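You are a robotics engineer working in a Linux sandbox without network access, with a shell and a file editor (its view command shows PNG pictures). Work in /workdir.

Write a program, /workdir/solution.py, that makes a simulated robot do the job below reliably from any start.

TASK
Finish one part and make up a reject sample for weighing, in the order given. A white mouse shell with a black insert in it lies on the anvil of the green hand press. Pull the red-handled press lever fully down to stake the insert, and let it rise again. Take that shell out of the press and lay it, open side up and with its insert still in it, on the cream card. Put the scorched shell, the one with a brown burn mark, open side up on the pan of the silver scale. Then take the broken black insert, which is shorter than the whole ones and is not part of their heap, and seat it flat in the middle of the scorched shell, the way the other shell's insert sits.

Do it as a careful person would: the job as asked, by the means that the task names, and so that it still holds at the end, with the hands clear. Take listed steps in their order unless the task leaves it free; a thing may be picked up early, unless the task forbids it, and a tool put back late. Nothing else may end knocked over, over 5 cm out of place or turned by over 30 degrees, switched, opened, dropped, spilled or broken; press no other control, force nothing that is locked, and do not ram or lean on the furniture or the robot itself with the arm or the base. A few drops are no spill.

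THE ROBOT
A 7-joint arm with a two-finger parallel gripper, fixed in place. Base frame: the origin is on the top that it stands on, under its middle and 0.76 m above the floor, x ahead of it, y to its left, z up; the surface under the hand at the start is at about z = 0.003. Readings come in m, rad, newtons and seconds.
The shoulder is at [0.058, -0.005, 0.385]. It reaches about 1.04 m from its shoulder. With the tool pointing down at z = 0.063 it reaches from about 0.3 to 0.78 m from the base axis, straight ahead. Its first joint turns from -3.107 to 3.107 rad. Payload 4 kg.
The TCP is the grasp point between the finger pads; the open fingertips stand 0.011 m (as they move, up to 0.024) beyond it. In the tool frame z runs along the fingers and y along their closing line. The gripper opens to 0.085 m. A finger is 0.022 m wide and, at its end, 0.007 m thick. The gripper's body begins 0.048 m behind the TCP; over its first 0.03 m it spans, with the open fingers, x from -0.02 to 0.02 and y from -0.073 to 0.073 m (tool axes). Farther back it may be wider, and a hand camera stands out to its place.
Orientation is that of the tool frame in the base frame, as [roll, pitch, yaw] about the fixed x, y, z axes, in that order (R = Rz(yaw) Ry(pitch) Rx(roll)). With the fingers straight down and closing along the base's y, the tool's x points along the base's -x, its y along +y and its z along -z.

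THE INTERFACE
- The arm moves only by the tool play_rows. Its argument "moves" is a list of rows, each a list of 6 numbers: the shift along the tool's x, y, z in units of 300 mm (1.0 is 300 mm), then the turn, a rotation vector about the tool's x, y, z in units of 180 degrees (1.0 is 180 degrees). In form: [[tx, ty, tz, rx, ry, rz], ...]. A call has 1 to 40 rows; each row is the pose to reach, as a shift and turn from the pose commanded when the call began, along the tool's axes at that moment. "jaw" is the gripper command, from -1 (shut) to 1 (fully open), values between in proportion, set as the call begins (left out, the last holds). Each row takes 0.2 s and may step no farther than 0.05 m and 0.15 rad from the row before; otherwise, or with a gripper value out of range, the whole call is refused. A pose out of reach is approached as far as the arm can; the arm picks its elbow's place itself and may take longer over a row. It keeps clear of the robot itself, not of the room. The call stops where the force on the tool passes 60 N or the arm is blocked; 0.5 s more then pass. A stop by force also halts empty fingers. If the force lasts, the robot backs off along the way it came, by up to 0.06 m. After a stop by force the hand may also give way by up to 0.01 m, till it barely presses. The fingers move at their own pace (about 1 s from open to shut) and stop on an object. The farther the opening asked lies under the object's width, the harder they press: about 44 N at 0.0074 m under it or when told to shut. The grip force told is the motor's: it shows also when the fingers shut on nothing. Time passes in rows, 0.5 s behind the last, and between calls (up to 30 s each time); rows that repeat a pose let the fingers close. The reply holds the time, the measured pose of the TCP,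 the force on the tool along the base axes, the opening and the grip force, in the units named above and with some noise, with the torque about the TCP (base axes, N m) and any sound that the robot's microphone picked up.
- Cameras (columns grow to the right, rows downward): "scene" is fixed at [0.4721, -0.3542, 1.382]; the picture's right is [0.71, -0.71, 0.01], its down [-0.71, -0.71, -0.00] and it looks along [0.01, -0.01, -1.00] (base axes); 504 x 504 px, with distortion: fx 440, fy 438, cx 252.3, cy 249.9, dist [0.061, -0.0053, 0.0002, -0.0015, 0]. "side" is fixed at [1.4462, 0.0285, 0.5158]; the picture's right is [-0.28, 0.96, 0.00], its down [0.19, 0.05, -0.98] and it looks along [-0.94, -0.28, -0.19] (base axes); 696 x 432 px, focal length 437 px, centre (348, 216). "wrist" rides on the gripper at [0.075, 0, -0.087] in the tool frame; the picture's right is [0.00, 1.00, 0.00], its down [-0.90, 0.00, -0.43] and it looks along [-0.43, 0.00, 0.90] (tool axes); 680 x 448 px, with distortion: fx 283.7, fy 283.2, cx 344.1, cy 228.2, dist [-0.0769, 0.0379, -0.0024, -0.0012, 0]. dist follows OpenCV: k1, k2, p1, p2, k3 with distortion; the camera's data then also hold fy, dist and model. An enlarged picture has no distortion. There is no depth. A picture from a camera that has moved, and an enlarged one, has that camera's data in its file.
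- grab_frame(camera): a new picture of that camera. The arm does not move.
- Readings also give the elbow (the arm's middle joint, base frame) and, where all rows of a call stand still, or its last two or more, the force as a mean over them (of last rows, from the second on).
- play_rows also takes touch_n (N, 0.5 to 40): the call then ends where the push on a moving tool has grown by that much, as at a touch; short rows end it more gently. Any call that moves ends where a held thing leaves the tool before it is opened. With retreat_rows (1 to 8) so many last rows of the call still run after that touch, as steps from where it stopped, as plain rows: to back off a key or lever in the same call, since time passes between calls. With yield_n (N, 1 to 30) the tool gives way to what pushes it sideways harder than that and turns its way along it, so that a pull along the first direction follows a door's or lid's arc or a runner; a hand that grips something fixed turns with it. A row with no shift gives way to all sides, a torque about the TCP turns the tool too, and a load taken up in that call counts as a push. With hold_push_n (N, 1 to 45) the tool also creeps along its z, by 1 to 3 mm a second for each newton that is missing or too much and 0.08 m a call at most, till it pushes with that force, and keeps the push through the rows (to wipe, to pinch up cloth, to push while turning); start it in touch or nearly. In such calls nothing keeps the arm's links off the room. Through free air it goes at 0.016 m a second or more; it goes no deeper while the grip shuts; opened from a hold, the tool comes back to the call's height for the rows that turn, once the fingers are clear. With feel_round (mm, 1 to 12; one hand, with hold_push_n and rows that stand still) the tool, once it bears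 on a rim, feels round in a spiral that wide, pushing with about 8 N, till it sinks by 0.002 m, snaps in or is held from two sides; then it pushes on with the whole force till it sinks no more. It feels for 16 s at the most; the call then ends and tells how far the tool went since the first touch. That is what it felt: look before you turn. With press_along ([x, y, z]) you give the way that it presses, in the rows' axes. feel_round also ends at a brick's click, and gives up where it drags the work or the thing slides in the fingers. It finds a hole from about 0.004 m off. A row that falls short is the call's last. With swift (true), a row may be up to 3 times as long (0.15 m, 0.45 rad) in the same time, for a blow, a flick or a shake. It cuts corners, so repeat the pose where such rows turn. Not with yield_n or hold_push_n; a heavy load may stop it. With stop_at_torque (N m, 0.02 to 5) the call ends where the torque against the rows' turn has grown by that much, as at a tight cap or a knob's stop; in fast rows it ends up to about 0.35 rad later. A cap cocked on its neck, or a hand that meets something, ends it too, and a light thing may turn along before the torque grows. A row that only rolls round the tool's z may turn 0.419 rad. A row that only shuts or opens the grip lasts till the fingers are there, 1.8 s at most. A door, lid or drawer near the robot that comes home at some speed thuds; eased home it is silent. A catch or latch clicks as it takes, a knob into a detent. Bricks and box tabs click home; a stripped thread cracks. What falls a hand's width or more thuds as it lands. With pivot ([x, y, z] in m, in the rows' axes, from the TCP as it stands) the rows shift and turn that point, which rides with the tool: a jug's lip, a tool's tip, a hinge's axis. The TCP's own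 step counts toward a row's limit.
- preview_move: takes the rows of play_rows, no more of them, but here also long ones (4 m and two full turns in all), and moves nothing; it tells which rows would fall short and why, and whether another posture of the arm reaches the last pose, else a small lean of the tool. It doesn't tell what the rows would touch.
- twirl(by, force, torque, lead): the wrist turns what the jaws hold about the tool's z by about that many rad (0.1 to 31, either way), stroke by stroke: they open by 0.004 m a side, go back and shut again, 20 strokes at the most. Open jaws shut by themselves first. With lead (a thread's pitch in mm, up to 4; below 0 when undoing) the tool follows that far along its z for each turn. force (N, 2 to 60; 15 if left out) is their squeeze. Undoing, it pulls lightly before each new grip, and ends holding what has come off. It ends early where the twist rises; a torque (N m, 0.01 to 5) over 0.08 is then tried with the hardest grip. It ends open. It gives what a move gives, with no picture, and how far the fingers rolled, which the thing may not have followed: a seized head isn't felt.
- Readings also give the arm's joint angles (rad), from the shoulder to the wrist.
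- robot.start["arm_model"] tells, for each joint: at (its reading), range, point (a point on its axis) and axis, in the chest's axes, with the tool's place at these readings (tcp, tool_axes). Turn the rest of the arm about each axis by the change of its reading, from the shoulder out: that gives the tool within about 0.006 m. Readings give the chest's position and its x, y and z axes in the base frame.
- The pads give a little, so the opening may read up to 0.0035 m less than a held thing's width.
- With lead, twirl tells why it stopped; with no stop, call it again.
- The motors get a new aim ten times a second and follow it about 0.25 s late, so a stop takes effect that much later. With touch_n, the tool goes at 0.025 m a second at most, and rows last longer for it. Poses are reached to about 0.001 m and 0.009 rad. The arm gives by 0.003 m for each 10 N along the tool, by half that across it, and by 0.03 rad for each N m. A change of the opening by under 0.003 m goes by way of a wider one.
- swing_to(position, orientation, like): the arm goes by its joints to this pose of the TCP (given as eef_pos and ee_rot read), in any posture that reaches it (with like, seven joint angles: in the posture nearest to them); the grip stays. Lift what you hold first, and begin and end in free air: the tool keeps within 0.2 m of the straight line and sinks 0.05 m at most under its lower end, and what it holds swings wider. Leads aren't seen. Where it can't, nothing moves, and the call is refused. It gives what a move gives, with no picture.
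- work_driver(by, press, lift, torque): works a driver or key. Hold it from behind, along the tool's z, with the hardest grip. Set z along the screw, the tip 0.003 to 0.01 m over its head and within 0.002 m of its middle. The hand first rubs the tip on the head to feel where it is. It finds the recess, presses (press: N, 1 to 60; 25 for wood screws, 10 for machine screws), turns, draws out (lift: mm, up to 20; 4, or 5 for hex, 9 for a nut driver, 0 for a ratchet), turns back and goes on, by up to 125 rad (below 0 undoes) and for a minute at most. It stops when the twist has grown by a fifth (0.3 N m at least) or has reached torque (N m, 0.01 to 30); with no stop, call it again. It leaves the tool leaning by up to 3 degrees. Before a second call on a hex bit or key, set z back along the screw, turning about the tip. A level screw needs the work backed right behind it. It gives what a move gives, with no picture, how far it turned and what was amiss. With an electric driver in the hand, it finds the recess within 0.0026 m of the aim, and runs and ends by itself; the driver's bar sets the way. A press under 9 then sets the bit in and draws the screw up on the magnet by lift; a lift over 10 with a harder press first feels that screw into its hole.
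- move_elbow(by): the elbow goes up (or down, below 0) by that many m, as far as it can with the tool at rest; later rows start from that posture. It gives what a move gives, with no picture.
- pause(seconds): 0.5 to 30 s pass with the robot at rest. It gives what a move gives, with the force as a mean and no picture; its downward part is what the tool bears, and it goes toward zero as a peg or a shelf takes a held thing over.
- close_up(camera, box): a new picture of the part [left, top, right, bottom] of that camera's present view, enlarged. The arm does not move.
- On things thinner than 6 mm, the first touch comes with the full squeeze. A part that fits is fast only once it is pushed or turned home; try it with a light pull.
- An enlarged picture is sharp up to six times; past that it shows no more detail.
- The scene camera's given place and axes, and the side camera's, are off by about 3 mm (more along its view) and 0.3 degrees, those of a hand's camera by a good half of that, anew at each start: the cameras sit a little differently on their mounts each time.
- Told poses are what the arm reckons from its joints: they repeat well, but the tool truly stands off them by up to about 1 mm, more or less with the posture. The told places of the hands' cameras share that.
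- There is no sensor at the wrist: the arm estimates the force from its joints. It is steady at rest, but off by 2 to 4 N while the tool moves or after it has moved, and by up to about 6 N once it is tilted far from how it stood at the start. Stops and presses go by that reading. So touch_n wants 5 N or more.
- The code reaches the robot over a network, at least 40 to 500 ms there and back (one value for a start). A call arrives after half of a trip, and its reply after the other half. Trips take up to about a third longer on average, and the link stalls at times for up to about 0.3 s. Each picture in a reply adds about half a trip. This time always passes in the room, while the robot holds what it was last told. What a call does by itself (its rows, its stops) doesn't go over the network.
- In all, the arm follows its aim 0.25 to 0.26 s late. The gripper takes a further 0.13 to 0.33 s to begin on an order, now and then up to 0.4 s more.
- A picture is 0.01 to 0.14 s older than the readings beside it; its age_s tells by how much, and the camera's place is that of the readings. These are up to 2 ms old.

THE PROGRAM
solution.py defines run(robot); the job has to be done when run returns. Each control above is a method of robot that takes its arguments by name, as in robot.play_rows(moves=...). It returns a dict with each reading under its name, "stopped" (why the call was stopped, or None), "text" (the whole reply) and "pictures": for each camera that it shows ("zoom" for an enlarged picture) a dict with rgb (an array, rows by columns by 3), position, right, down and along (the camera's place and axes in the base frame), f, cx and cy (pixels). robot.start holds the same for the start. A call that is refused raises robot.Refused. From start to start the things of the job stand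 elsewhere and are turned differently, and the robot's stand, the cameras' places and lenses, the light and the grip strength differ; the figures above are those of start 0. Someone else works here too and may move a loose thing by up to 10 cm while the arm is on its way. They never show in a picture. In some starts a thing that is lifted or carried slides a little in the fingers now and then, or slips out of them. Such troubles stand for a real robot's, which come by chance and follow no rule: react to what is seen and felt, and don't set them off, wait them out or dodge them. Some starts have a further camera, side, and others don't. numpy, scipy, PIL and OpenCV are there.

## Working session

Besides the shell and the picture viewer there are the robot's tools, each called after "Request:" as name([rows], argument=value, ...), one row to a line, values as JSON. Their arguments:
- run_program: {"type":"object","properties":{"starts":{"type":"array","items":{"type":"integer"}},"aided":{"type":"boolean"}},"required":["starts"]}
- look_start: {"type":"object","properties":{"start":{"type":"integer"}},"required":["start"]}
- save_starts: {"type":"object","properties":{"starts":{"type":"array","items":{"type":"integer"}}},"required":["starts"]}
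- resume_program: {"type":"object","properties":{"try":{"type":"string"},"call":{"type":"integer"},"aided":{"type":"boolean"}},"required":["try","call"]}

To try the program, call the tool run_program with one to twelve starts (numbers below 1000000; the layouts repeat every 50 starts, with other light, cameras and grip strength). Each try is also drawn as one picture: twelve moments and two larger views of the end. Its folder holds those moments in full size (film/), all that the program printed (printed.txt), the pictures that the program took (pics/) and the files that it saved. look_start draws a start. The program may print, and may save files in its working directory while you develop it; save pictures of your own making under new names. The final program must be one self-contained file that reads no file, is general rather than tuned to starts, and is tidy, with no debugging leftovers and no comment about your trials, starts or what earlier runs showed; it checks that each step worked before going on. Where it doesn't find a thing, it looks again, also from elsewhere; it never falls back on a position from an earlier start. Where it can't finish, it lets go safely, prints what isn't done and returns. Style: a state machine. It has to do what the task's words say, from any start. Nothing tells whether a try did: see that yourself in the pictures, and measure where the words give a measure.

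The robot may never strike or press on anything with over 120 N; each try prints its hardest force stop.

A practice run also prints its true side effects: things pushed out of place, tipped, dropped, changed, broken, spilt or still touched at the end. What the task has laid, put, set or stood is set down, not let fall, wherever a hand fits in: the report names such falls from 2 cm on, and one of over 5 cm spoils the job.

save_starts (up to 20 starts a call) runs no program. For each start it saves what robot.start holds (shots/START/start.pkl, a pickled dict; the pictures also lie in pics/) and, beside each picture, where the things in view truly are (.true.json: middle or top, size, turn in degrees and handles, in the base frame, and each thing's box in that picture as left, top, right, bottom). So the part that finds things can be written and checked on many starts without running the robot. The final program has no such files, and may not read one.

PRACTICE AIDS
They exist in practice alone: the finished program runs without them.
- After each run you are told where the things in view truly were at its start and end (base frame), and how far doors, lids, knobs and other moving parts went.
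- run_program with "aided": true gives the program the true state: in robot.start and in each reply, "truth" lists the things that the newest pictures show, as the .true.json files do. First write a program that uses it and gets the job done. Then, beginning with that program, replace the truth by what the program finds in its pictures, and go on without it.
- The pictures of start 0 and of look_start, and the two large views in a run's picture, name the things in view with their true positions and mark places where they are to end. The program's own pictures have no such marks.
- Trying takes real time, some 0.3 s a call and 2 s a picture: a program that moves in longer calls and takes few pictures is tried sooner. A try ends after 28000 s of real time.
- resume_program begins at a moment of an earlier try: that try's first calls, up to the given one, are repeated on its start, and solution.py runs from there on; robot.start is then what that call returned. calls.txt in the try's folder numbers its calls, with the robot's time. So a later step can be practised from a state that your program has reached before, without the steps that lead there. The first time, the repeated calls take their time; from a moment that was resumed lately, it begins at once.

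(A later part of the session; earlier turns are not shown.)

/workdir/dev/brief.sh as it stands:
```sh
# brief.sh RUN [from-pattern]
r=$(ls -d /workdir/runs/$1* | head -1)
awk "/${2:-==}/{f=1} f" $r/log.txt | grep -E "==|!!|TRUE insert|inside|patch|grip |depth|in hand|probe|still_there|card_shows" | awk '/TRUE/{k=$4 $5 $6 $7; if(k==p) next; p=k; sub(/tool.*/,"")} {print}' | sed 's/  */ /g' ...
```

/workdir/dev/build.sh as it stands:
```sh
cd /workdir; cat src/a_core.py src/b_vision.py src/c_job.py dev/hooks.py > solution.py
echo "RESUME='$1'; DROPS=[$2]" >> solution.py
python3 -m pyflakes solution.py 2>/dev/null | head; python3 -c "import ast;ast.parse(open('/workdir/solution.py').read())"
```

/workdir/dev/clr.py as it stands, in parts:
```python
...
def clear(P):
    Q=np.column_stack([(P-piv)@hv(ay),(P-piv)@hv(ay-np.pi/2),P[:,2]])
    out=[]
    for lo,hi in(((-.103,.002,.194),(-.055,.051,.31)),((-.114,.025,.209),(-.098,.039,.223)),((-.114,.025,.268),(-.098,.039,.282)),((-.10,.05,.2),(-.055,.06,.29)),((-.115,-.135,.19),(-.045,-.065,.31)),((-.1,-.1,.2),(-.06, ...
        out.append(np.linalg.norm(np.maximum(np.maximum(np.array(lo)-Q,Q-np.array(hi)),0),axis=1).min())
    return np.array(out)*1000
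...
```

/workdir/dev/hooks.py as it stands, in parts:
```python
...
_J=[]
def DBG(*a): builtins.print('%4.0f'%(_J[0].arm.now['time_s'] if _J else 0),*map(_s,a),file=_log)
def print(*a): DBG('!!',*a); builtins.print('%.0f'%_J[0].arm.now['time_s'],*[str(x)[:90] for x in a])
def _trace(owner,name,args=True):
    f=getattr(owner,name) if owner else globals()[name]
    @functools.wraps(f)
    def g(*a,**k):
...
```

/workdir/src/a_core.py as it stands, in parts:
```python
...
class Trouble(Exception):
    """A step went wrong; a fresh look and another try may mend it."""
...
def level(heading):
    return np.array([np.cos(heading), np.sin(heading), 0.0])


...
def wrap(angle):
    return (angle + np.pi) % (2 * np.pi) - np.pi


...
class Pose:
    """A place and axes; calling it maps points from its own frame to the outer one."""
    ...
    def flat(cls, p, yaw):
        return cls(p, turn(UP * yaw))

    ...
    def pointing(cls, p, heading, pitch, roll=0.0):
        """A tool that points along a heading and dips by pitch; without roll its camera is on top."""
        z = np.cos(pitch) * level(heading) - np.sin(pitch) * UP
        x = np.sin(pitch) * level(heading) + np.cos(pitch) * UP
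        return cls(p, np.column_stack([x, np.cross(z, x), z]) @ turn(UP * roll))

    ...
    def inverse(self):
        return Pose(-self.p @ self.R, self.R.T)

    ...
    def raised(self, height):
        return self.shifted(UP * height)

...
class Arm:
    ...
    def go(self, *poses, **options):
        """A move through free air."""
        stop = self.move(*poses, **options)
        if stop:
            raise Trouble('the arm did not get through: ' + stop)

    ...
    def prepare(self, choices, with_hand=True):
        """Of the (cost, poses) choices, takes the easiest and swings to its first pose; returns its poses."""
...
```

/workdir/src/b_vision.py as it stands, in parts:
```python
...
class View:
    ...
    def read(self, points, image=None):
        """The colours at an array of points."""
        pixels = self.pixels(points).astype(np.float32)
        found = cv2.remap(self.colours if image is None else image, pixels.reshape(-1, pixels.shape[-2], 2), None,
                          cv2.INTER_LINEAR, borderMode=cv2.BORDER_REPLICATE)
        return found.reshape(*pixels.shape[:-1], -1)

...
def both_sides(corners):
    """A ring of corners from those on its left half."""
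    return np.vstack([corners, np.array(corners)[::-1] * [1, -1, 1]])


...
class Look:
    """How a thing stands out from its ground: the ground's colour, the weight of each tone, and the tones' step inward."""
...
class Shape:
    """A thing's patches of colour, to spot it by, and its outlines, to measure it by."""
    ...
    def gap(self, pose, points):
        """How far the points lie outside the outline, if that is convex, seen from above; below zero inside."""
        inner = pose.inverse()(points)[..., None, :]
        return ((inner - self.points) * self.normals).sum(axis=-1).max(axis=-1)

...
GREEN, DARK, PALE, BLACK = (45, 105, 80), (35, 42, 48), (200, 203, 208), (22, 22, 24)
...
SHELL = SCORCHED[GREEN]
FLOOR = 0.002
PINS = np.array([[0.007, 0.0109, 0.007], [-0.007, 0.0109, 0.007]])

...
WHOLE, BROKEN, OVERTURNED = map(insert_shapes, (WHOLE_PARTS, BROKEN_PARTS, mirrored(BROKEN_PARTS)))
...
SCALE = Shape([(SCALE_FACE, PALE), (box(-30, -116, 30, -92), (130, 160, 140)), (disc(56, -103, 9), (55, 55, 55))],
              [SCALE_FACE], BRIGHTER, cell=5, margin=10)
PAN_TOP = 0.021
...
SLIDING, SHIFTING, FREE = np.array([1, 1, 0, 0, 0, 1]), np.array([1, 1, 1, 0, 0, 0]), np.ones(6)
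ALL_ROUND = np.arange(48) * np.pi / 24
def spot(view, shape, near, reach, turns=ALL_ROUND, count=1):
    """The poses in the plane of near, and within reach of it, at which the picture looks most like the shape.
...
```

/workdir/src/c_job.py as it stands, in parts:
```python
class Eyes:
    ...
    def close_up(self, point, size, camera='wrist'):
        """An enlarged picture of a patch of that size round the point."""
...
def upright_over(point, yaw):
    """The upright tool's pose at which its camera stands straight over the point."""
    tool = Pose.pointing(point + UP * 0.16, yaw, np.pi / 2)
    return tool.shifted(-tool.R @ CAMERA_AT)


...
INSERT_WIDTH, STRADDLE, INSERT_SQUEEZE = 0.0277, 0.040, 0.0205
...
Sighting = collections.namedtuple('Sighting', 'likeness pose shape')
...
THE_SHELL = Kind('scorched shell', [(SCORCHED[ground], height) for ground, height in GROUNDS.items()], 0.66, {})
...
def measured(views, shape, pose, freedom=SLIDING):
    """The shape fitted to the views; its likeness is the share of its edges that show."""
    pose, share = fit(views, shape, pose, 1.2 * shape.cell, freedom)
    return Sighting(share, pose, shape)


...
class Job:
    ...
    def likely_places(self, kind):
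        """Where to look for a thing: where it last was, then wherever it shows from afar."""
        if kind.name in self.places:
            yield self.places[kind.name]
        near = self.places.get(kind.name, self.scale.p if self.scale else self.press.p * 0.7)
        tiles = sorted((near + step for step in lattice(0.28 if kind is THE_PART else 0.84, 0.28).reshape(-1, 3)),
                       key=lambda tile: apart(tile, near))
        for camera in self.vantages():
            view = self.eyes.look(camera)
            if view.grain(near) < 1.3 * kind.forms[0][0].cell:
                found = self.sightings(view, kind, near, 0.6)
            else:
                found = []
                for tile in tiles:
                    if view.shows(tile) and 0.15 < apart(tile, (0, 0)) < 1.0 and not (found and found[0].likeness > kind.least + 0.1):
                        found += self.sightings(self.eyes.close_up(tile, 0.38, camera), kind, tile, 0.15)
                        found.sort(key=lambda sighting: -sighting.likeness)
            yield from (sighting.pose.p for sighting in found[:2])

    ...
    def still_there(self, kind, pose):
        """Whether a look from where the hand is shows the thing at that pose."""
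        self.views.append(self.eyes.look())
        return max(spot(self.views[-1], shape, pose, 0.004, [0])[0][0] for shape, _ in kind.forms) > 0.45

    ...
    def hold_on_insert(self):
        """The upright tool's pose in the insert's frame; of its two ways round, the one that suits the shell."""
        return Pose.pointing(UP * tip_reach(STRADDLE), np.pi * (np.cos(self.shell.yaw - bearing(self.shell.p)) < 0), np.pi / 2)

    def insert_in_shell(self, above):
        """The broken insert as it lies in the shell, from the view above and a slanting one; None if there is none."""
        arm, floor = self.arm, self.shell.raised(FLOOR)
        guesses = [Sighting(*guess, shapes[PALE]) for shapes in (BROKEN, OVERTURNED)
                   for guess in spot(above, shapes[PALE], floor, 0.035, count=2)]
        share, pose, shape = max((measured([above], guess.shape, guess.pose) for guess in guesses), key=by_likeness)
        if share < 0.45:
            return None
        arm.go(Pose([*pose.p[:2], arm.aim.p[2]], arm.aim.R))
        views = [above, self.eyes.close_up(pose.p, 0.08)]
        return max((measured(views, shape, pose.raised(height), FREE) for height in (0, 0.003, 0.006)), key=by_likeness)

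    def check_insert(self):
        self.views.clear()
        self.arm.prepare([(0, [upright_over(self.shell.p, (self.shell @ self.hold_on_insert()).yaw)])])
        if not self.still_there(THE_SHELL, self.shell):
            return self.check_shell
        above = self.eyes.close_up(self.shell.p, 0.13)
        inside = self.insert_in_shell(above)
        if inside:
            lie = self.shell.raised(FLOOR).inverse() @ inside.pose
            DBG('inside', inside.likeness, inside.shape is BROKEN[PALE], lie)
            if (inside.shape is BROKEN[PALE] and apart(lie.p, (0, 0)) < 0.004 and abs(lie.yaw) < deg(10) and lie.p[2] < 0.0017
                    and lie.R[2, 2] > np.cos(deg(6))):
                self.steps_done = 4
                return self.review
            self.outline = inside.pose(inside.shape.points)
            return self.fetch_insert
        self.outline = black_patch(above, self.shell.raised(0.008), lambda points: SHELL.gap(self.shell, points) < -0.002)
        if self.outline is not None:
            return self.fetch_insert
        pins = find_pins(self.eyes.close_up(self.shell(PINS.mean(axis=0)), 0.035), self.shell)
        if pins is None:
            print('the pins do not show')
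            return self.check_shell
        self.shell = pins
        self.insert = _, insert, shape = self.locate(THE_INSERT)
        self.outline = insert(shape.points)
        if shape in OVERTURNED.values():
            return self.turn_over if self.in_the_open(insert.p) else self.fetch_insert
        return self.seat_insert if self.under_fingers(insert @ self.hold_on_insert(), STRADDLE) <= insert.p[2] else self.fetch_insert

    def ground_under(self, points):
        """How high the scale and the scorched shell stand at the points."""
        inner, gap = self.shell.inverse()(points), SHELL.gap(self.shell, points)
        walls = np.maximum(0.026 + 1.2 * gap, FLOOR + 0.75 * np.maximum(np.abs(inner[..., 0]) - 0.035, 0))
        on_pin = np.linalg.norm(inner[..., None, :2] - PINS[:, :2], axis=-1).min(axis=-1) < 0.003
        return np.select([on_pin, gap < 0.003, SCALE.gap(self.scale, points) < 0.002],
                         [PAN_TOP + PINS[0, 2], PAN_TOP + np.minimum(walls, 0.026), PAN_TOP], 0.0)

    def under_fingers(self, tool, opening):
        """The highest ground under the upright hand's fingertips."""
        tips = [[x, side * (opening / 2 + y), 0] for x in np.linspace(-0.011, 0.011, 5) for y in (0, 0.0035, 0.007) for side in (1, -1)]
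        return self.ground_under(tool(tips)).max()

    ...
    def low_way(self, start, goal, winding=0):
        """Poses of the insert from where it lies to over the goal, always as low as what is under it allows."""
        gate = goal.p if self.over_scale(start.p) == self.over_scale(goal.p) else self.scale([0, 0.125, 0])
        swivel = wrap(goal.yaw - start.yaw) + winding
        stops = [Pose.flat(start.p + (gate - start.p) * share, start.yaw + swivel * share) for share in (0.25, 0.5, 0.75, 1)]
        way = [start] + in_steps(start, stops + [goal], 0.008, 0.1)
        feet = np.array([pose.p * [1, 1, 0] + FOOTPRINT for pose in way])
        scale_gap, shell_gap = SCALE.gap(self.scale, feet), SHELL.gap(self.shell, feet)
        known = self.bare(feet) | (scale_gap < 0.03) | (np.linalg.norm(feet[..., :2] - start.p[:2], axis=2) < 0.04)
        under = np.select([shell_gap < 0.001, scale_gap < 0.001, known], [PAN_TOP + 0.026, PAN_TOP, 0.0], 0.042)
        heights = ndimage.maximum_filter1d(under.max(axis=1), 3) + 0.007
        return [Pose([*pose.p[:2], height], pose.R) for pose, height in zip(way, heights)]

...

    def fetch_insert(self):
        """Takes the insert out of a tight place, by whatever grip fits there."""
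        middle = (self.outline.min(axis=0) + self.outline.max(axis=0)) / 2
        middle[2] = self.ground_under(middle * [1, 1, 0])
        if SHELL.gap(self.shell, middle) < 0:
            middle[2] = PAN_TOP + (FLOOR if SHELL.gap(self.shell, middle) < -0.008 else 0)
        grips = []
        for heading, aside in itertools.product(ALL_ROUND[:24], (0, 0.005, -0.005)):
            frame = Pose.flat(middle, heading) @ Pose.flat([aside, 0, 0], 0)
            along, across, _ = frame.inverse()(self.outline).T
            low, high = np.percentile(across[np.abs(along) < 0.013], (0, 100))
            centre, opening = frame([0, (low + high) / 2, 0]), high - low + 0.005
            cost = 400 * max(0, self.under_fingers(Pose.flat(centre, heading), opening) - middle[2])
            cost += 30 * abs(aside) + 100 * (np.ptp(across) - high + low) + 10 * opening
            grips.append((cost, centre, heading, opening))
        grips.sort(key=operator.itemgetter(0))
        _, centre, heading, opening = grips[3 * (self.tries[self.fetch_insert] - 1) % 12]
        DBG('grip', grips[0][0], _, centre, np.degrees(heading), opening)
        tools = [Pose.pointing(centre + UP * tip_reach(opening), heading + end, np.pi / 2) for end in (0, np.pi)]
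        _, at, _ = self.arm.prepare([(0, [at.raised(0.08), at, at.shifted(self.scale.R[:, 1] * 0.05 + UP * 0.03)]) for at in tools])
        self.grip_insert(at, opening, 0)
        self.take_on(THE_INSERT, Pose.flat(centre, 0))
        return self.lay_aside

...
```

```bash
cd /workdir; python3 - <<'E'
s=open('src/c_job.py').read()
a=s.index("    def insert_in_shell(self"); b=s.index("        if inside:\n")
s=s[:a]+'''    def insert_in_shell(self, above, aslant):
        """The broken insert as it lies in the shell; None if there is none."""
        guesses = [Sighting(*guess, shapes[PALE]) for shapes in (BROKEN, OVERTURNED)
                   for guess in spot(above, shapes[PALE], self.shell.raised(FLOOR), 0.035, count=2)]
        share, pose, shape = max((measured([above], guess.shape, guess.pose) for guess in guesses), key=by_likeness)
        if share < 0.45:
            return None
        return max((measured([above, aslant], shape, pose.raised(height), FREE) for height in (0, 0.003, 0.006)), key=by_likeness)

    def check_insert(self):
        self.views.clear()
        heading = (self.shell @ self.hold_on_insert()).yaw
        _, over = self.arm.prepare([(0, [upright_over(self.shell.p + level(heading) * beyond, heading) for beyond in (0.06, 0)])])
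        if not self.still_there(THE_SHELL, self.shell):
            return self.check_shell
        aslant = self.eyes.close_up(self.shell.p, 0.11)
        self.arm.go(over)
        above = self.eyes.close_up(self.shell.p, 0.13)
        inside = self.insert_in_shell(above, aslant)
'''+s[b:]

a=s.index("        inner, gap = self.shell.inverse()(points), SHELL.gap"); b=s.index("    def under_fingers")
s=s[:a]+'''        inner, gap = self.shell.inverse()(points), SHELL.gap(self.shell, points)
        on_pin = np.linalg.norm(inner[..., None, :2] - PINS[:, :2], axis=-1).min(axis=-1) < 0.003
        heights = np.select([on_pin, POCKET.gap(self.shell, points) < -0.001, gap < 0.003],
                            [PINS[0, 2], FLOOR, np.clip(RIM_TOP + 1.5 * gap, LEDGE, RIM_TOP)], 0.0)
        return heights + PAN_TOP * (SCALE.gap(self.scale, points) < 0.002)

'''+s[b:]
s=s.replace("[PAN_TOP + 0.026, PAN_TOP, 0.0]","[PAN_TOP + RIM_TOP, PAN_TOP, 0.0]")

a=s.index("    def fetch_insert(self):"); b=s.index("        tools = [Pose.pointing(centre")
s=s[:a]+'''    def grips_on(self, outline):
        """Upright grips on an outline as (cost, centre, heading, opening); the best bite deep at two opposite points."""
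        grips = []
        for heading, aside in itertools.product(ALL_ROUND[:24], np.linspace(-0.015, 0.015, 7)):
            frame = Pose.flat(outline.mean(axis=0) * [1, 1, 0] + level(heading) * aside, heading)
            points = frame.inverse()(outline)
            points = points[np.abs(points[:, 0]) < 0.012]
            if len(points) < 10 or np.ptp(points[:, 1]) < INSERT_WIDTH - 0.002:
                continue
            low, high = points[:, 1].min(), points[:, 1].max()
            centre, opening = frame([0, (low + high) / 2, 0]), high - low + 0.006
            centre[2] = self.under_fingers(Pose.flat(centre, heading), opening)
            one, other = points[points[:, 1] < low + 0.0015], points[points[:, 1] > high - 0.0015]
            bite = min(one[:, 2].mean() - centre[2], other[:, 2].mean() - centre[2], 0.0025)
            skew = np.abs(one[:, :1] - other[:, 0]).min()
            on_corner = sum(np.abs(end[:, 0]).min() > 0.009 for end in (one, other))
            grips.append((100 * skew - 1000 * bite + 0.4 * on_corner + 20 * abs(aside), centre, heading, opening))
        return sorted(grips, key=operator.itemgetter(0))

    def fetch_insert(self):
        """Takes the insert out of a tight place, by whatever grip fits there."""
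        grips = self.grips_on(self.outline)[:3]
        if not grips:
            raise Trouble('no grip fits the insert')
        _, centre, heading, opening = grips[(self.tries[self.fetch_insert] - 1) % len(grips)]
        DBG('grip', _, self.shell.inverse()(centre) * 1000, np.degrees(wrap(heading - self.shell.yaw)), opening)
'''+s[b:]
s=s.replace("near = self.places.get(kind.name, self.scale.p if self.scale else self.press.p * 0.7)","near = self.places.get(kind.name, self.scale([0, 0.2, 0]) if self.scale else self.press.p * 0.7)")
open('src/c_job.py','w').write(s)

s=open('src/b_vision.py').read()
s=s.replace("FLOOR = 0.002\n","""POCKET = Shape([], [both_sides([(35, 8, 0), (18, 18, 0), (-18, 18, 0), (-35, 8, 0)])], Look(PALE), cell=6, margin=0)
FLOOR, LEDGE, RIM_TOP = 0.002, 0.005, 0.026
""")
open('src/b_vision.py','w').write(s)
h=open('dev/hooks.py').read()
h=h.replace("def print(*a): DBG('!!',*a); builtins.print('%.0f'%_J[0].arm.now['time_s'],*[str(x)[:90] for x in a])",
"""_P=[]
def print(*a):
    DBG('!!',*a); builtins.print('%.0f'%_J[0].arm.now['time_s'],*[str(x)[:70] for x in a]); _P.append(str(a))
    if _P[-4:]==[_P[-1]]*4 or (_P[-2:]==[_P[-1]]*2 and 'to be found' in _P[-1]): globals()['MOST_TRIES']=0""")
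open('dev/hooks.py','w').write(h)
E
sh dev/build.sh 021_start8 "(0,0),(25,0),(45,0),(62,0),(100,0)"
```

```text
(no output)
```

Request:
resume_program(try="021_start8", call=78, aided=true)

```text
start 8: the program ran to its end; ended at 423 s after 150 calls; force stops 0; side effects: none; picture: runs/025_start8/film.png
truly, at the start (base frame, m): press lever middle [0.642, -0.661, 0.364], turned to -0.0 degrees (shut 0.0, open 110.0); mouse shell middle [0.572, -0.63, 0.129], turned -49.0 degrees; batch card middle [0.389, -0.488, 0.003], turned -45.0 degrees; scorched mouse shell middle [0.665, -0.212, 0.014], turned -45.0 degrees; bench scale pan top [0.529, -0.334, 0.021], turned -45.0 degrees; broken button insert middle [0.561, -0.13, 0.002], turned 86.0 degrees; mouse shell seat top [0.665, -0.212, 0.002], turned -45.0 degrees
truly, at the end (base frame, m): press lever middle [0.642, -0.661, 0.364], turned to -0.0 degrees (shut 0.0, open 110.0); mouse shell middle [0.39, -0.488, 0.018], turned -45.0 degrees; batch card middle [0.389, -0.488, 0.003], turned -45.0 degrees; scorched mouse shell middle [0.527, -0.335, 0.035], turned -39.0 degrees; bench scale pan top [0.529, -0.334, 0.021], turned -45.0 degrees; broken button insert middle [0.523, -0.336, 0.026], turned -42.0 degrees; mouse shell seat top [0.527, -0.335, 0.023], turned -39.0 degrees; bench scale middle [0.516, -0.346, 0.012], turned -45.0 degrees; bench scale tare button middle [0.494, -0.446, 0.022], slid to -0.0 (shut 0.0, open 0.002); hand press middle [0.603, -0.589, 0.203], turned -45.0 degrees; button insert middle [0.447, -0.216, 0.016], turned -156.0 degrees; button insert middle [0.471, -0.205, 0.011], turned 46.0 degrees; button insert middle [0.38, -0.272, 0.03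], turned -126.0 degrees; button insert middle [0.433, -0.23, 0.01], turned 80.0 degrees; button insert middle [0.375, -0.259, 0.034], turned -145.0 degrees; button insert middle [0.406, -0.274, 0.005], turned -114.0 degrees
truly, parts that move: press lever turns from 0 (shut) to 110 (open) degrees: -0 at the start, -0 to -0 on the way, -0 at the end; bench scale tare button slides from 0 (shut) to 2 (open) mm: -0 at the start, -0 to -0 on the way, -0 at the end
239 seat_insert: TEST DROP 0 0
266 fetch_insert: it slipped out of the fingers
296 fetch_insert: it slipped out of the fingers
326 fetch_insert: the fingers did not get the insert
355 fetch_insert: the fingers did not get the insert
384 fetch_insert: the fingers did not get the insert
414 fetch_insert: the fingers did not get the insert
423 Not done: seating the broken insert, the last check
```

```bash
cd /workdir; sh dev/brief.sh 025 | grep -v "still_there.*True\|stand_clear\|== check_insert" | head -90; grep "spot.*SCORCHEDp" runs/025*/log.txt | awk '{printf "%s ", $5}'
```

```text
 157 == check_shell
 161 TRUE insert <561.4 -123.7 2.0 y86.0 t0.0> 0 
 184 patch 8.75
 206 == seat_insert
 223 depth 0.4583
 239 !! seat_insert: TEST DROP 0 0
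 248 TRUE insert <528.8 -335.0 28.0 y-40.0 t0.0> 12 
 252 inside 0.9771 True <1.4 0.4 3.6 y3.9 t13.0>
 252 == fetch_insert
 252 grip -2.395 [-2.5673, 4.8285, 5.0] 81.79 0.04206
 264 depth 0.2376
 266 !! fetch_insert: it slipped out of the fingers
 277 TRUE insert <527.8 -340.6 28.0 y-24.0 t0.0> 11 
 282 inside 0.9771 True <3.9 -3.7 3.4 y19.5 t12.7>
 282 == fetch_insert
 282 grip -2.3 [0.3688, 4.615, 5.0] 89.29 0.0378
 293 depth 1.383
 296 !! fetch_insert: it slipped out of the fingers
 308 TRUE insert <525.8 -345.0 25.0 y-40.0 t0.0> 2 
 312 inside 0.9683 True <5.9 -9.2 0.2 y4.1 t0.6>
 312 == fetch_insert
 312 grip 0.1176 [1.8048, 6.2358, 5.0] 96.79 0.04031
 323 depth 1.999
 326 !! fetch_insert: the fingers did not get the insert
 337 TRUE insert <527.9 -344.0 26.0 y-39.0 t0.0> 3 
 341 inside 0.9665 True <6.8 -6.8 0.8 y5.1 t3.3>
 341 == fetch_insert
 341 grip -0.6949 [5.5404, 2.5097, 5.0] 74.29 0.03792
 352 depth 2.298
 355 !! fetch_insert: the fingers did not get the insert
 366 TRUE insert <529.8 -344.0 26.0 y-40.0 t0.0> 4 
 370 inside 0.9718 True <7.4 -5.6 0.7 y4.5 t1.5>
 370 == fetch_insert
 370 grip -0.2667 [1.1585, -5.4559, 5.0] 89.29 0.04599
 381 depth 0.4267
 384 !! fetch_insert: the fingers did not get the insert
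 396 TRUE insert <528.8 -343.1 26.0 y-41.0 t0.0> 5 
 400 inside 0.9613 True <5.9 -5.8 1.3 y3.6 t4.5>
 400 == fetch_insert
 400 grip -0.9309 [3.3637, 9.175, 5.0] 89.29 0.03926
 412 depth 3.063
 414 !! fetch_insert: the fingers did not get the insert
 423 !! Not done: seating the broken insert, the last check
[[0.6743 [[0.6892 [[0.628 [[0.6628 [[0.6608 [[0.6782 [[0.6727 
```

```bash
cd /workdir && ls && wc -l src/*.py dev/hooks.py && cat dev/build.sh && cat dev/hooks.py
```

```text
dev
dump.py
pics
runs
shots
solution.py
src
start0
  328 src/a_core.py
  333 src/b_vision.py
  621 src/c_job.py
  109 dev/hooks.py
 1391 total
cd /workdir; cat src/a_core.py src/b_vision.py src/c_job.py dev/hooks.py > solution.py
echo "RESUME='$1'; DROPS=[$2]" >> solution.py
python3 -m pyflakes solution.py 2>/dev/null | head; python3 -c "import ast;ast.parse(open('/workdir/solution.py').read())"


import builtins, functools, traceback, pickle
_log=open('log.txt','w',buffering=1)
def _s(x):
    if isinstance(x,Pose): return '<%.1f %.1f %.1f y%.1f t%.1f>'%(*(x.p*1000),np.degrees(x.yaw),np.degrees(np.arccos(min(1,abs(x.R[2,2])))))
    if isinstance(x,Sighting): return '(%.2f %s %s)'%(x.likeness,_s(x.pose),_name(x.shape))
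    if isinstance(x,Kind): return x.name
    if isinstance(x,Shape): return _name(x)
    if isinstance(x,View): return 'view%s'%getattr(x,'n','')
    if isinstance(x,(float,np.floating)): return '%.4g'%x
    if isinstance(x,np.ndarray): return str(np.round(x,4).tolist()) if x.size<8 else 'arr'
    if isinstance(x,(list,tuple)): return '['+' '.join(map(_s,x[:3]))+(' ..]' if len(x)>3 else ']')
    return str(x)
def _name(s):
    for k,v in list(globals().items()):
        if isinstance(v,dict) and k.isupper():
            for g,w in v.items():
                if w is s: return k+{GREEN:'g',PALE:'p',DARK:'d'}.get(g,'')
    return next((k for k,v in globals().items() if v is s),'?')
_J=[]
def DBG(*a): builtins.print('%4.0f'%(_J[0].arm.now['time_s'] if _J else 0),*map(_s,a),file=_log)
_P=[]
def print(*a):
    DBG('!!',*a); builtins.print('%.0f'%_J[0].arm.now['time_s'],*[str(x)[:70] for x in a]); _P.append(str(a))
    if _P[-4:]==[_P[-1]]*4 or (_P[-2:]==[_P[-1]]*2 and 'to be found' in _P[-1]): globals()['MOST_TRIES']=0
def _trace(owner,name,args=True):
    f=getattr(owner,name) if owner else globals()[name]
    @functools.wraps(f)
    def g(*a,**k):
        if not args: DBG('==',name)
        r=f(*a,**k)
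        if args: DBG('  ',name,*[x for x in a if not isinstance(x,(Job,Arm,Eyes))][:4],'->',r)
        return r
    setattr(owner,name,g) if owner else globals().__setitem__(name,g)
for _n in ('fit','find_press','find_pins'): _trace(None,_n)
for _n in ('sightings','handle_offset','card_shows','still_there'): _trace(Job,_n)
for _n in [n for n in vars(Job) if n in ('survey','stake','review') or n.startswith(('check_','lay_','weigh_','seat_','turn_','fetch_','stand_'))]: _trace(Job,_n,False)
_move=Arm.move
def _m(s,*p,**k):
    try: r=_move(s,*p,**k); return r
    finally: DBG('     move',len(p),p[-1],'at',s.pose,'op',s.opening,s.now['grip_force'],'F',s.now['force'],(s.now['stopped'] or '')[:50],[x for x in s.now['text'].split('\n') if 'heard' in x or 'sound' in x] or '')
Arm.move=_m
_swing=Arm.swing
def _w(s,p,q): _swing(s,p,q); DBG('     swing',p,np.round(s.q,2))
Arm.swing=_w
_place=Eyes.place; _N=[0]
def _p(s,c,v):
    v=_place(s,c,v)
    if v is not s.cameras[c]:
        v.n=_N[0]; _N[0]+=1
        pickle.dump(dict(jpg=cv2.imencode('.jpg',v.rgb[...,::-1],[1,97])[1],eye=(v.eye.p,v.eye.R),focal=v.focal,centre=v.centre,lens=v.lens,tool=(s.arm.pose.p,s.arm.pose.R)),open('v%03d.pkl'%v.n,'wb'))
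    return v
Eyes.place=_p
_vi=View.__init__
def _v(s,p): _vi(s,p); s.rgb=p['rgb']
View.__init__=_v
_spot=spot
def spot(v,shape,near,reach,*a,**k):
    r=_spot(v,shape,near,reach,*a,**k)
    if 'count' not in k and shape not in (WHOLE[GREEN],WHOLE[DARK]): DBG('     spot',v,shape,r)
    return r
class _R:
    def __init__(s,r): s._r=r
    def __getattr__(s,n):
        f=getattr(s._r,n)
        if n not in ('grab_frame','close_up'): return f
        def g(**k):
            r=f(**k)
            for t in r.get('truth') or []:
                if t['name']=='broken button insert':
                    P=Pose.flat(t['centre'],deg(t['yaw'])); P.p=P([0.0063,0,0]); DBG('        TRUE insert',P,t.get('tilt',0),'tool',_J[0].arm.pose.inverse()@P)
                if t['name']=='mouse shell seat': DBG('        TRUE seat',Pose.flat(t['top'],deg(t['yaw'])))
            return r
        return g

def run(robot):
    robot=_R(robot)
    if RESUME:
        import re
        now=robot.pause(seconds=0.5)
        robot.start=pickle.load(open('/workdir/shots/%s/start.pkl'%RESUME.split('start')[1],'rb'))
    j=Job(robot); _J.append(j)
    if RESUME:
        j.arm.now=now; j.arm.aim=j.arm.pose
        L=open('/workdir/runs/%s/log.txt'%RESUME).read()
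        def P(t):
            x=[float(k) for k in re.findall(r'-?\d+\.?\d*',t)]; return Pose.flat(np.array(x[:3])/1000,deg(x[3]))
        j.eyes.mount=Pose(np.array(eval(re.search(r'mount (\[.*\])',L)[1]))/1000,j.eyes.mount.R)
        j.set_press(P(re.search(r'find_press.*(<.*>)',L)[1])); j.staked=True
        j.scale=P(re.search(r'fit.*SCALE.*\[(<.*>)',L)[1]); j.card=P(re.search(r'fit.*CARD.*\[(<.*>)',L)[1])
        j.part=P(re.findall(r'fit.*WHOLEp.*\[(<.*>)',L)[-1]).raised(-FLOOR)
        j.places={THE_SCALE.name:j.scale.p,THE_SHELL.name:j.scale.p,THE_PART.name:j.card.p}
        j.survey=j.check_shell
    if DROPS: _drops(j); globals()['MOST_TRIES']=14+2*len(DROPS)
    j.run(); DBG('mount',j.eyes.mount.p*1000)
def _drops(j):
    """dev only: lets the insert fall at given (y from the seat, height of its underside) to practise the recoveries"""
    todo=list(DROPS); take=j.take_insert
    def t():
        way=take()
        if todo:
            y,z=todo.pop(0); hold=j.load.hold; seat=j.shell
            k=next(k for k,p in enumerate(way) if apart(p.p,seat.p)<=y/1000+1e-4)
            j.arm.go(*[p@hold for p in way[:k+1]])
            if z: j.arm.go(Pose([*way[k].p[:2],z/1000],way[k].R)@hold)
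            j.arm.grip(0.034); j.arm.settle(); raise Trouble('TEST DROP %s %s'%(y,z))
        return way
    j.take_insert=t
```

```bash
cd /workdir && cat src/a_core.py
```

```text
"""Stakes a mouse shell in the hand press, lays it on the card, and makes up a reject sample on the scale."""
import collections
import itertools
import operator

import cv2
import numpy as np
from scipy import ndimage, optimize
from scipy.spatial.transform import Rotation

UP = np.array([0.0, 0.0, 1.0])
deg = np.radians


class Trouble(Exception):
    """A step went wrong; a fresh look and another try may mend it."""


# ---------------------------------------------------------------- geometry

def unit(v):
    return np.asarray(v, float) / np.linalg.norm(v)


def level(heading):
    return np.array([np.cos(heading), np.sin(heading), 0.0])


def bearing(v):
    return float(np.arctan2(v[1], v[0]))


def wrap(angle):
    return (angle + np.pi) % (2 * np.pi) - np.pi


def turn(rotvec):
    return cv2.Rodrigues(np.asarray(rotvec, float))[0]


def turn_between(R0, R1):
    """The rotation vector, in the axes of R0, that leads from R0 to R1."""
    return Rotation.from_matrix(R0.T @ R1).as_rotvec()


def apart(a, b):
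    """The level distance between two points."""
    return float(np.hypot(a[0] - b[0], a[1] - b[1]))


class Pose:
    """A place and axes; calling it maps points from its own frame to the outer one."""

    def __init__(self, p, R):
        self.p, self.R = np.array(p, float), R

    @classmethod
    def flat(cls, p, yaw):
        return cls(p, turn(UP * yaw))

    @classmethod
    def pointing(cls, p, heading, pitch, roll=0.0):
        """A tool that points along a heading and dips by pitch; without roll its camera is on top."""
        z = np.cos(pitch) * level(heading) - np.sin(pitch) * UP
        x = np.sin(pitch) * level(heading) + np.cos(pitch) * UP
        return cls(p, np.column_stack([x, np.cross(z, x), z]) @ turn(UP * roll))

    @property
    def yaw(self):
        return bearing(self.R[:, 0])

    def __call__(self, points):
        return np.asarray(points, float) @ self.R.T + self.p

    def __matmul__(self, inner):
        return Pose(self(inner.p), self.R @ inner.R)

    def inverse(self):
        return Pose(-self.p @ self.R, self.R.T)

    def shifted(self, v):
        return Pose(self.p + v, self.R)

    def raised(self, height):
        return self.shifted(UP * height)

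    def backed(self, distance):
        return self.shifted(-self.R[:, 2] * distance)

    def blend(self, other, share):
        return Pose(self.p + (other.p - self.p) * share, self.R @ turn(turn_between(self.R, other.R) * share))


def in_steps(start, poses, step, swivel):
    """The way from start through poses, cut into steps of at most that length and turn."""
    way = []
    for pose in poses:
        count = int(max(1, np.ceil(np.linalg.norm(pose.p - start.p) / step),
                        np.ceil(np.linalg.norm(turn_between(start.R, pose.R)) / swivel)))
        way += [start.blend(pose, k / count) for k in range(1, count + 1)]
        start = pose
    return way


def balls(a, b, radius, count):
    """A rod from a to b as rows of (x, y, z, radius)."""
    return np.column_stack([np.linspace(a, b, count), np.full(count, radius)])


# ---------------------------------------------------------------- the arm

SHOULDER = np.array([0.058, -0.005, 0.385])
FULL_OPENING = 0.085
CAMERA_AT = np.array([0.075, 0.0, -0.087])
CAMERA_LOOKS = unit([-0.43, 0.0, 0.90])
HAND_BALLS = np.vstack([balls([0, 0, -0.14], [0, 0, -0.09], 0.045, 2), balls([0, -0.05, -0.05], [0, 0.05, -0.05], 0.025, 3),
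                        balls([0, -0.045, 0], [0, 0.045, 0], 0.018, 3), [[0.07, 0, -0.115, 0.035]]])


def tip_reach(opening):
    """How far the fingertips stand beyond the TCP; they swing on links as they shut."""
    return np.sqrt(0.0575 ** 2 - (opening / 2 - 0.0055) ** 2) - 0.033


class Linkage:
    """The arm's kinematics, and the room that its links keep from a list of balls."""

    def __init__(self, start):
        model, chest = start['arm_model'], np.array(start['chest position'])
        self.at = np.array(model['at'])
        self.low, self.high = np.array(model['range']).T
        self.points = np.array(model['point']) + chest
        self.axes = np.array([unit(axis) for axis in model['axis']])
        self.tool = Pose(np.array(model['tcp']) + chest, Rotation.from_matrix(np.array(model['tool_axes']).T).as_matrix())
        self.obstacles = np.array([[0.0, 0.0, -9.0, 0.0]])

    def forward(self, q):
        """The tool's pose, and a point on each joint's axis with that axis."""
        chain, points, axes = Pose(np.zeros(3), np.eye(3)), [], []
        for point, axis, angle in zip(self.points, self.axes, q - self.at):
            points.append(chain(point))
            axes.append(chain.R @ axis)
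            R = turn(axis * angle)
            chain = chain @ Pose(point - R @ point, R)
        return chain @ self.tool, np.array(points), np.array(axes)

    def solve(self, pose, q, rounds=60):
        """Joint angles near q that reach the pose, or None."""
        low, high = self.low + 0.03, self.high - 0.03
        q = np.clip(q, low, high)
        for _ in range(rounds):
            tool, points, axes = self.forward(q)
            miss = np.r_[pose.p - tool.p, 0.3 * cv2.Rodrigues(pose.R @ tool.R.T)[0].ravel()]
            if np.linalg.norm(miss) < 5e-4:
                return q
            J = np.vstack([np.cross(axes, tool.p - points).T, 0.3 * axes.T])
            for _ in range(3):
                dq = J.T @ np.linalg.solve(J @ J.T + 1e-4 * np.eye(6), miss)
                pinned = ((q >= high) & (dq > 0)) | ((q <= low) & (dq < 0))
                if not pinned.any():
                    break
                J[:, pinned] = 0
            q = np.clip(q + dq * min(1.0, 0.4 / max(1e-9, np.abs(dq).max())), low, high)
        return None

    def room(self, q, with_hand):
        """The least gap to the obstacles, and the height of the lowest moving part."""
        tool, points, _ = self.forward(q)
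        body = [balls(points[1], points[3], 0.06, 6)[2:], balls(points[3], points[5], 0.055, 6),
                balls(points[5], points[6], 0.055, 4)]
        if with_hand:
            body.append(np.column_stack([tool(HAND_BALLS[:, :3]), HAND_BALLS[:, 3]]))
        body = np.vstack(body)
        gaps = np.linalg.norm(body[:, None, :3] - self.obstacles[:, :3], axis=2) - body[:, 3:] - self.obstacles[:, 3]
        return gaps.min(), (body[:, 2] - body[:, 3]).min()

    def strain(self, q, way, with_hand):
        """How awkward it is to follow the way from the angles q; infinite where it can't be done."""
        worst = 0.0
        for pose in way:
            before, q = q, self.solve(pose, q, 25)
            if q is None:
                return np.inf
            gap, lowest = self.room(q, False)
            if with_hand:
                gap = self.room(q, True)[0]
            jump = np.abs(q - before).max()
            if gap < 0.012 or lowest < 0.06 or jump > 0.7:
                return np.inf
            spare = np.minimum(q - self.low, self.high - q)
            worst = max(worst, 30 * max(0, 0.06 - gap) + 4 * np.maximum(0, 0.3 - spare).sum() + 3 * max(0, jump - 0.25)
                        + 2 * max(0, 0.35 - abs(q[5])) + 0.5 * q[2] ** 2)
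        return worst

    def postures(self, pose):
        """Elbow-up joint angles that reach the pose."""
        found = []
        wrist = pose.backed(0.31).p - self.points[1]
        for lean, twist, bend in itertools.product((0.0, 0.6, -0.6), (1.2, -1.2), (1.0, -1.0)):
            q = np.array([bearing(wrist) + 0.6 * lean, 0.7, lean, 1.6, twist, bend, 0.0])
            roll = turn_between(self.forward(q)[0].R, pose.R)[2]
            q[6] = -roll
            q = self.solve(pose, q)
            if q is not None and q[1] > -0.3 and abs(q[2]) < 1.3 and all(np.abs(q - k).max() > 0.25 for k in found):
                found.append(q)
        return found

    def swing_is_clear(self, q0, q1):
        rooms = np.array([self.room(q, True) for q in np.linspace(q0, q1, 3 + int(np.abs(q1 - q0).max() / 0.08))])
        return bool(np.all(rooms >= np.minimum([0.04, 0.09], np.minimum(rooms[0], rooms[-1]) - 0.006)))

    def swing_route(self, q0, q1):
        """Postures that lead from q0 to q1 clear of the obstacles and the table, or None."""
        def lifted(q, by):
            return np.clip(q - by * np.array([0, 1, 0, -0.4, 0, 0, 0]), self.low + 0.1, self.high - 0.1)

        routes = [[]] + [[lifted((q0 + q1) / 2, by)] for by in (0.3, 0.6)]
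        routes += [[lifted(q0, a), lifted(q1, b)] for a, b in ((0.3, 0.3), (0.6, 0.3), (0.3, 0.6), (0.7, 0.7), (1.0, 1.0))]
        for route in routes:
            stops = [q0] + route + [q1]
            if all(self.swing_is_clear(a, b) for a, b in zip(stops, stops[1:])):
                return [q for a, b in zip(stops, stops[1:]) for q in self.halved(a, b)]
        return None

    def halved(self, q0, q1):
        """The swing cut into parts over which the tool keeps near its chord."""
        track = np.array([self.forward(q)[0].p for q in np.linspace(q0, q1, 9)])
        stray = np.linalg.norm(track - np.linspace(track[0], track[-1], 9), axis=1).max()
        if stray < 0.12 and track[:, 2].min() > min(track[0, 2], track[-1, 2]) - 0.03:
            return [q1]
        return self.halved(q0, (q0 + q1) / 2) + self.halved((q0 + q1) / 2, q1)


class Arm:
    """Moves the robot and keeps its latest readings."""

    def __init__(self, robot):
        self.robot = robot
        self.linkage = Linkage(robot.start)
        self.now = robot.start
        self.aim = self.pose

    @property
    def pose(self):
        return Pose(self.now['eef_pos'], Rotation.from_euler('xyz', self.now['ee_rot']).as_matrix())

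    @property
    def q(self):
        return np.array(self.now['joint angles'])

    @property
    def opening(self):
        return self.now['opening']

    def move(self, *poses, step=0.04, swivel=0.12, rest=0, opening=None, trust=0.3, **options):
        """Goes through the poses; returns why the arm stopped short, or None."""
        way = in_steps(self.aim, poses, step, swivel) + [poses[-1]] * rest
        if opening is not None:
            options['jaw'] = float(np.clip(2 * opening / FULL_OPENING - 1, -1, 1))
        for first in range(0, len(way), 40):
            part, back = way[first:first + 40], self.aim.inverse()
            rows = [[*(back(pose.p) / 0.3).tolist(), *(turn_between(self.aim.R, pose.R) / np.pi).tolist()] for pose in part]
            self.now = self.robot.play_rows(moves=rows, **options)
            stop = self.now['stopped']
            if stop or 'hold_push_n' in options or np.linalg.norm(self.pose.p - part[-1].p) > 0.006:
                self.aim = self.pose
                if stop and 'left the tool' in stop:
                    raise Trouble('it slipped out of the fingers')
                return stop or 'fell short'
            # Rows count from the commanded pose, round which the readings scatter.
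            self.aim = part[-1].blend(self.pose, trust)
        return None

    def go(self, *poses, **options):
        """A move through free air."""
        stop = self.move(*poses, **options)
        if stop:
            raise Trouble('the arm did not get through: ' + stop)

    def touch(self, pose, step=0.002):
        """Creeps toward the pose; returns whether the hand met something on the way."""
        return self.move(pose, step=step, touch_n=5) is not None

    def come_down_on(self, pose):
        """Reaches the pose closely. The joints stick, but alike on like moves, so a miss is aimed off."""
        for _ in range(4):
            self.go(pose.raised(0.005), pose, step=0.0016, trust=0)
            if apart(self.pose.p, pose.p) < 0.00025:
                return
            self.aim = self.aim.shifted((self.pose.p - pose.p) * [1, 1, 0.5])

    def grip(self, opening):
        self.move(self.aim, rest=3, opening=opening)

    def settle(self):
        self.now = self.robot.pause(seconds=0.5)

    def swing(self, pose, q):
        route = self.linkage.swing_route(self.q, q)
        if route is None:
            raise Trouble('no clear way for the arm')
        for goal, like in zip([self.linkage.forward(k)[0] for k in route[:-1]] + [pose], route):
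            try:
                self.now = self.robot.swing_to(position=goal.p.tolist(), like=like.tolist(),
                                               orientation=Rotation.from_matrix(goal.R).as_euler('xyz').tolist())
            except self.robot.Refused as refusal:
                raise Trouble(f'the swing was refused: {refusal}')
            self.aim = self.pose
            if self.now['stopped']:
                raise Trouble('the swing was stopped: ' + self.now['stopped'])

    def prepare(self, choices, with_hand=True):
        """Of the (cost, poses) choices, takes the easiest and swings to its first pose; returns its poses."""
        best, best_q, least = None, None, np.inf
        for cost, poses in sorted(choices, key=lambda choice: choice[0]):
            if cost >= least:
                break
            way = in_steps(poses[0], poses, 0.05, 0.15)
            for q in self.linkage.postures(poses[0]):
                total = cost + 0.04 * np.abs(q - self.q).sum()
                if total < least:
                    total += self.linkage.strain(q, way, with_hand)
                if total < least and self.linkage.swing_route(self.q, q):
                    best, best_q, least = poses, q, total
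        if best is None:
            raise Trouble('out of reach')
        self.swing(best[0], best_q)
        return best
```

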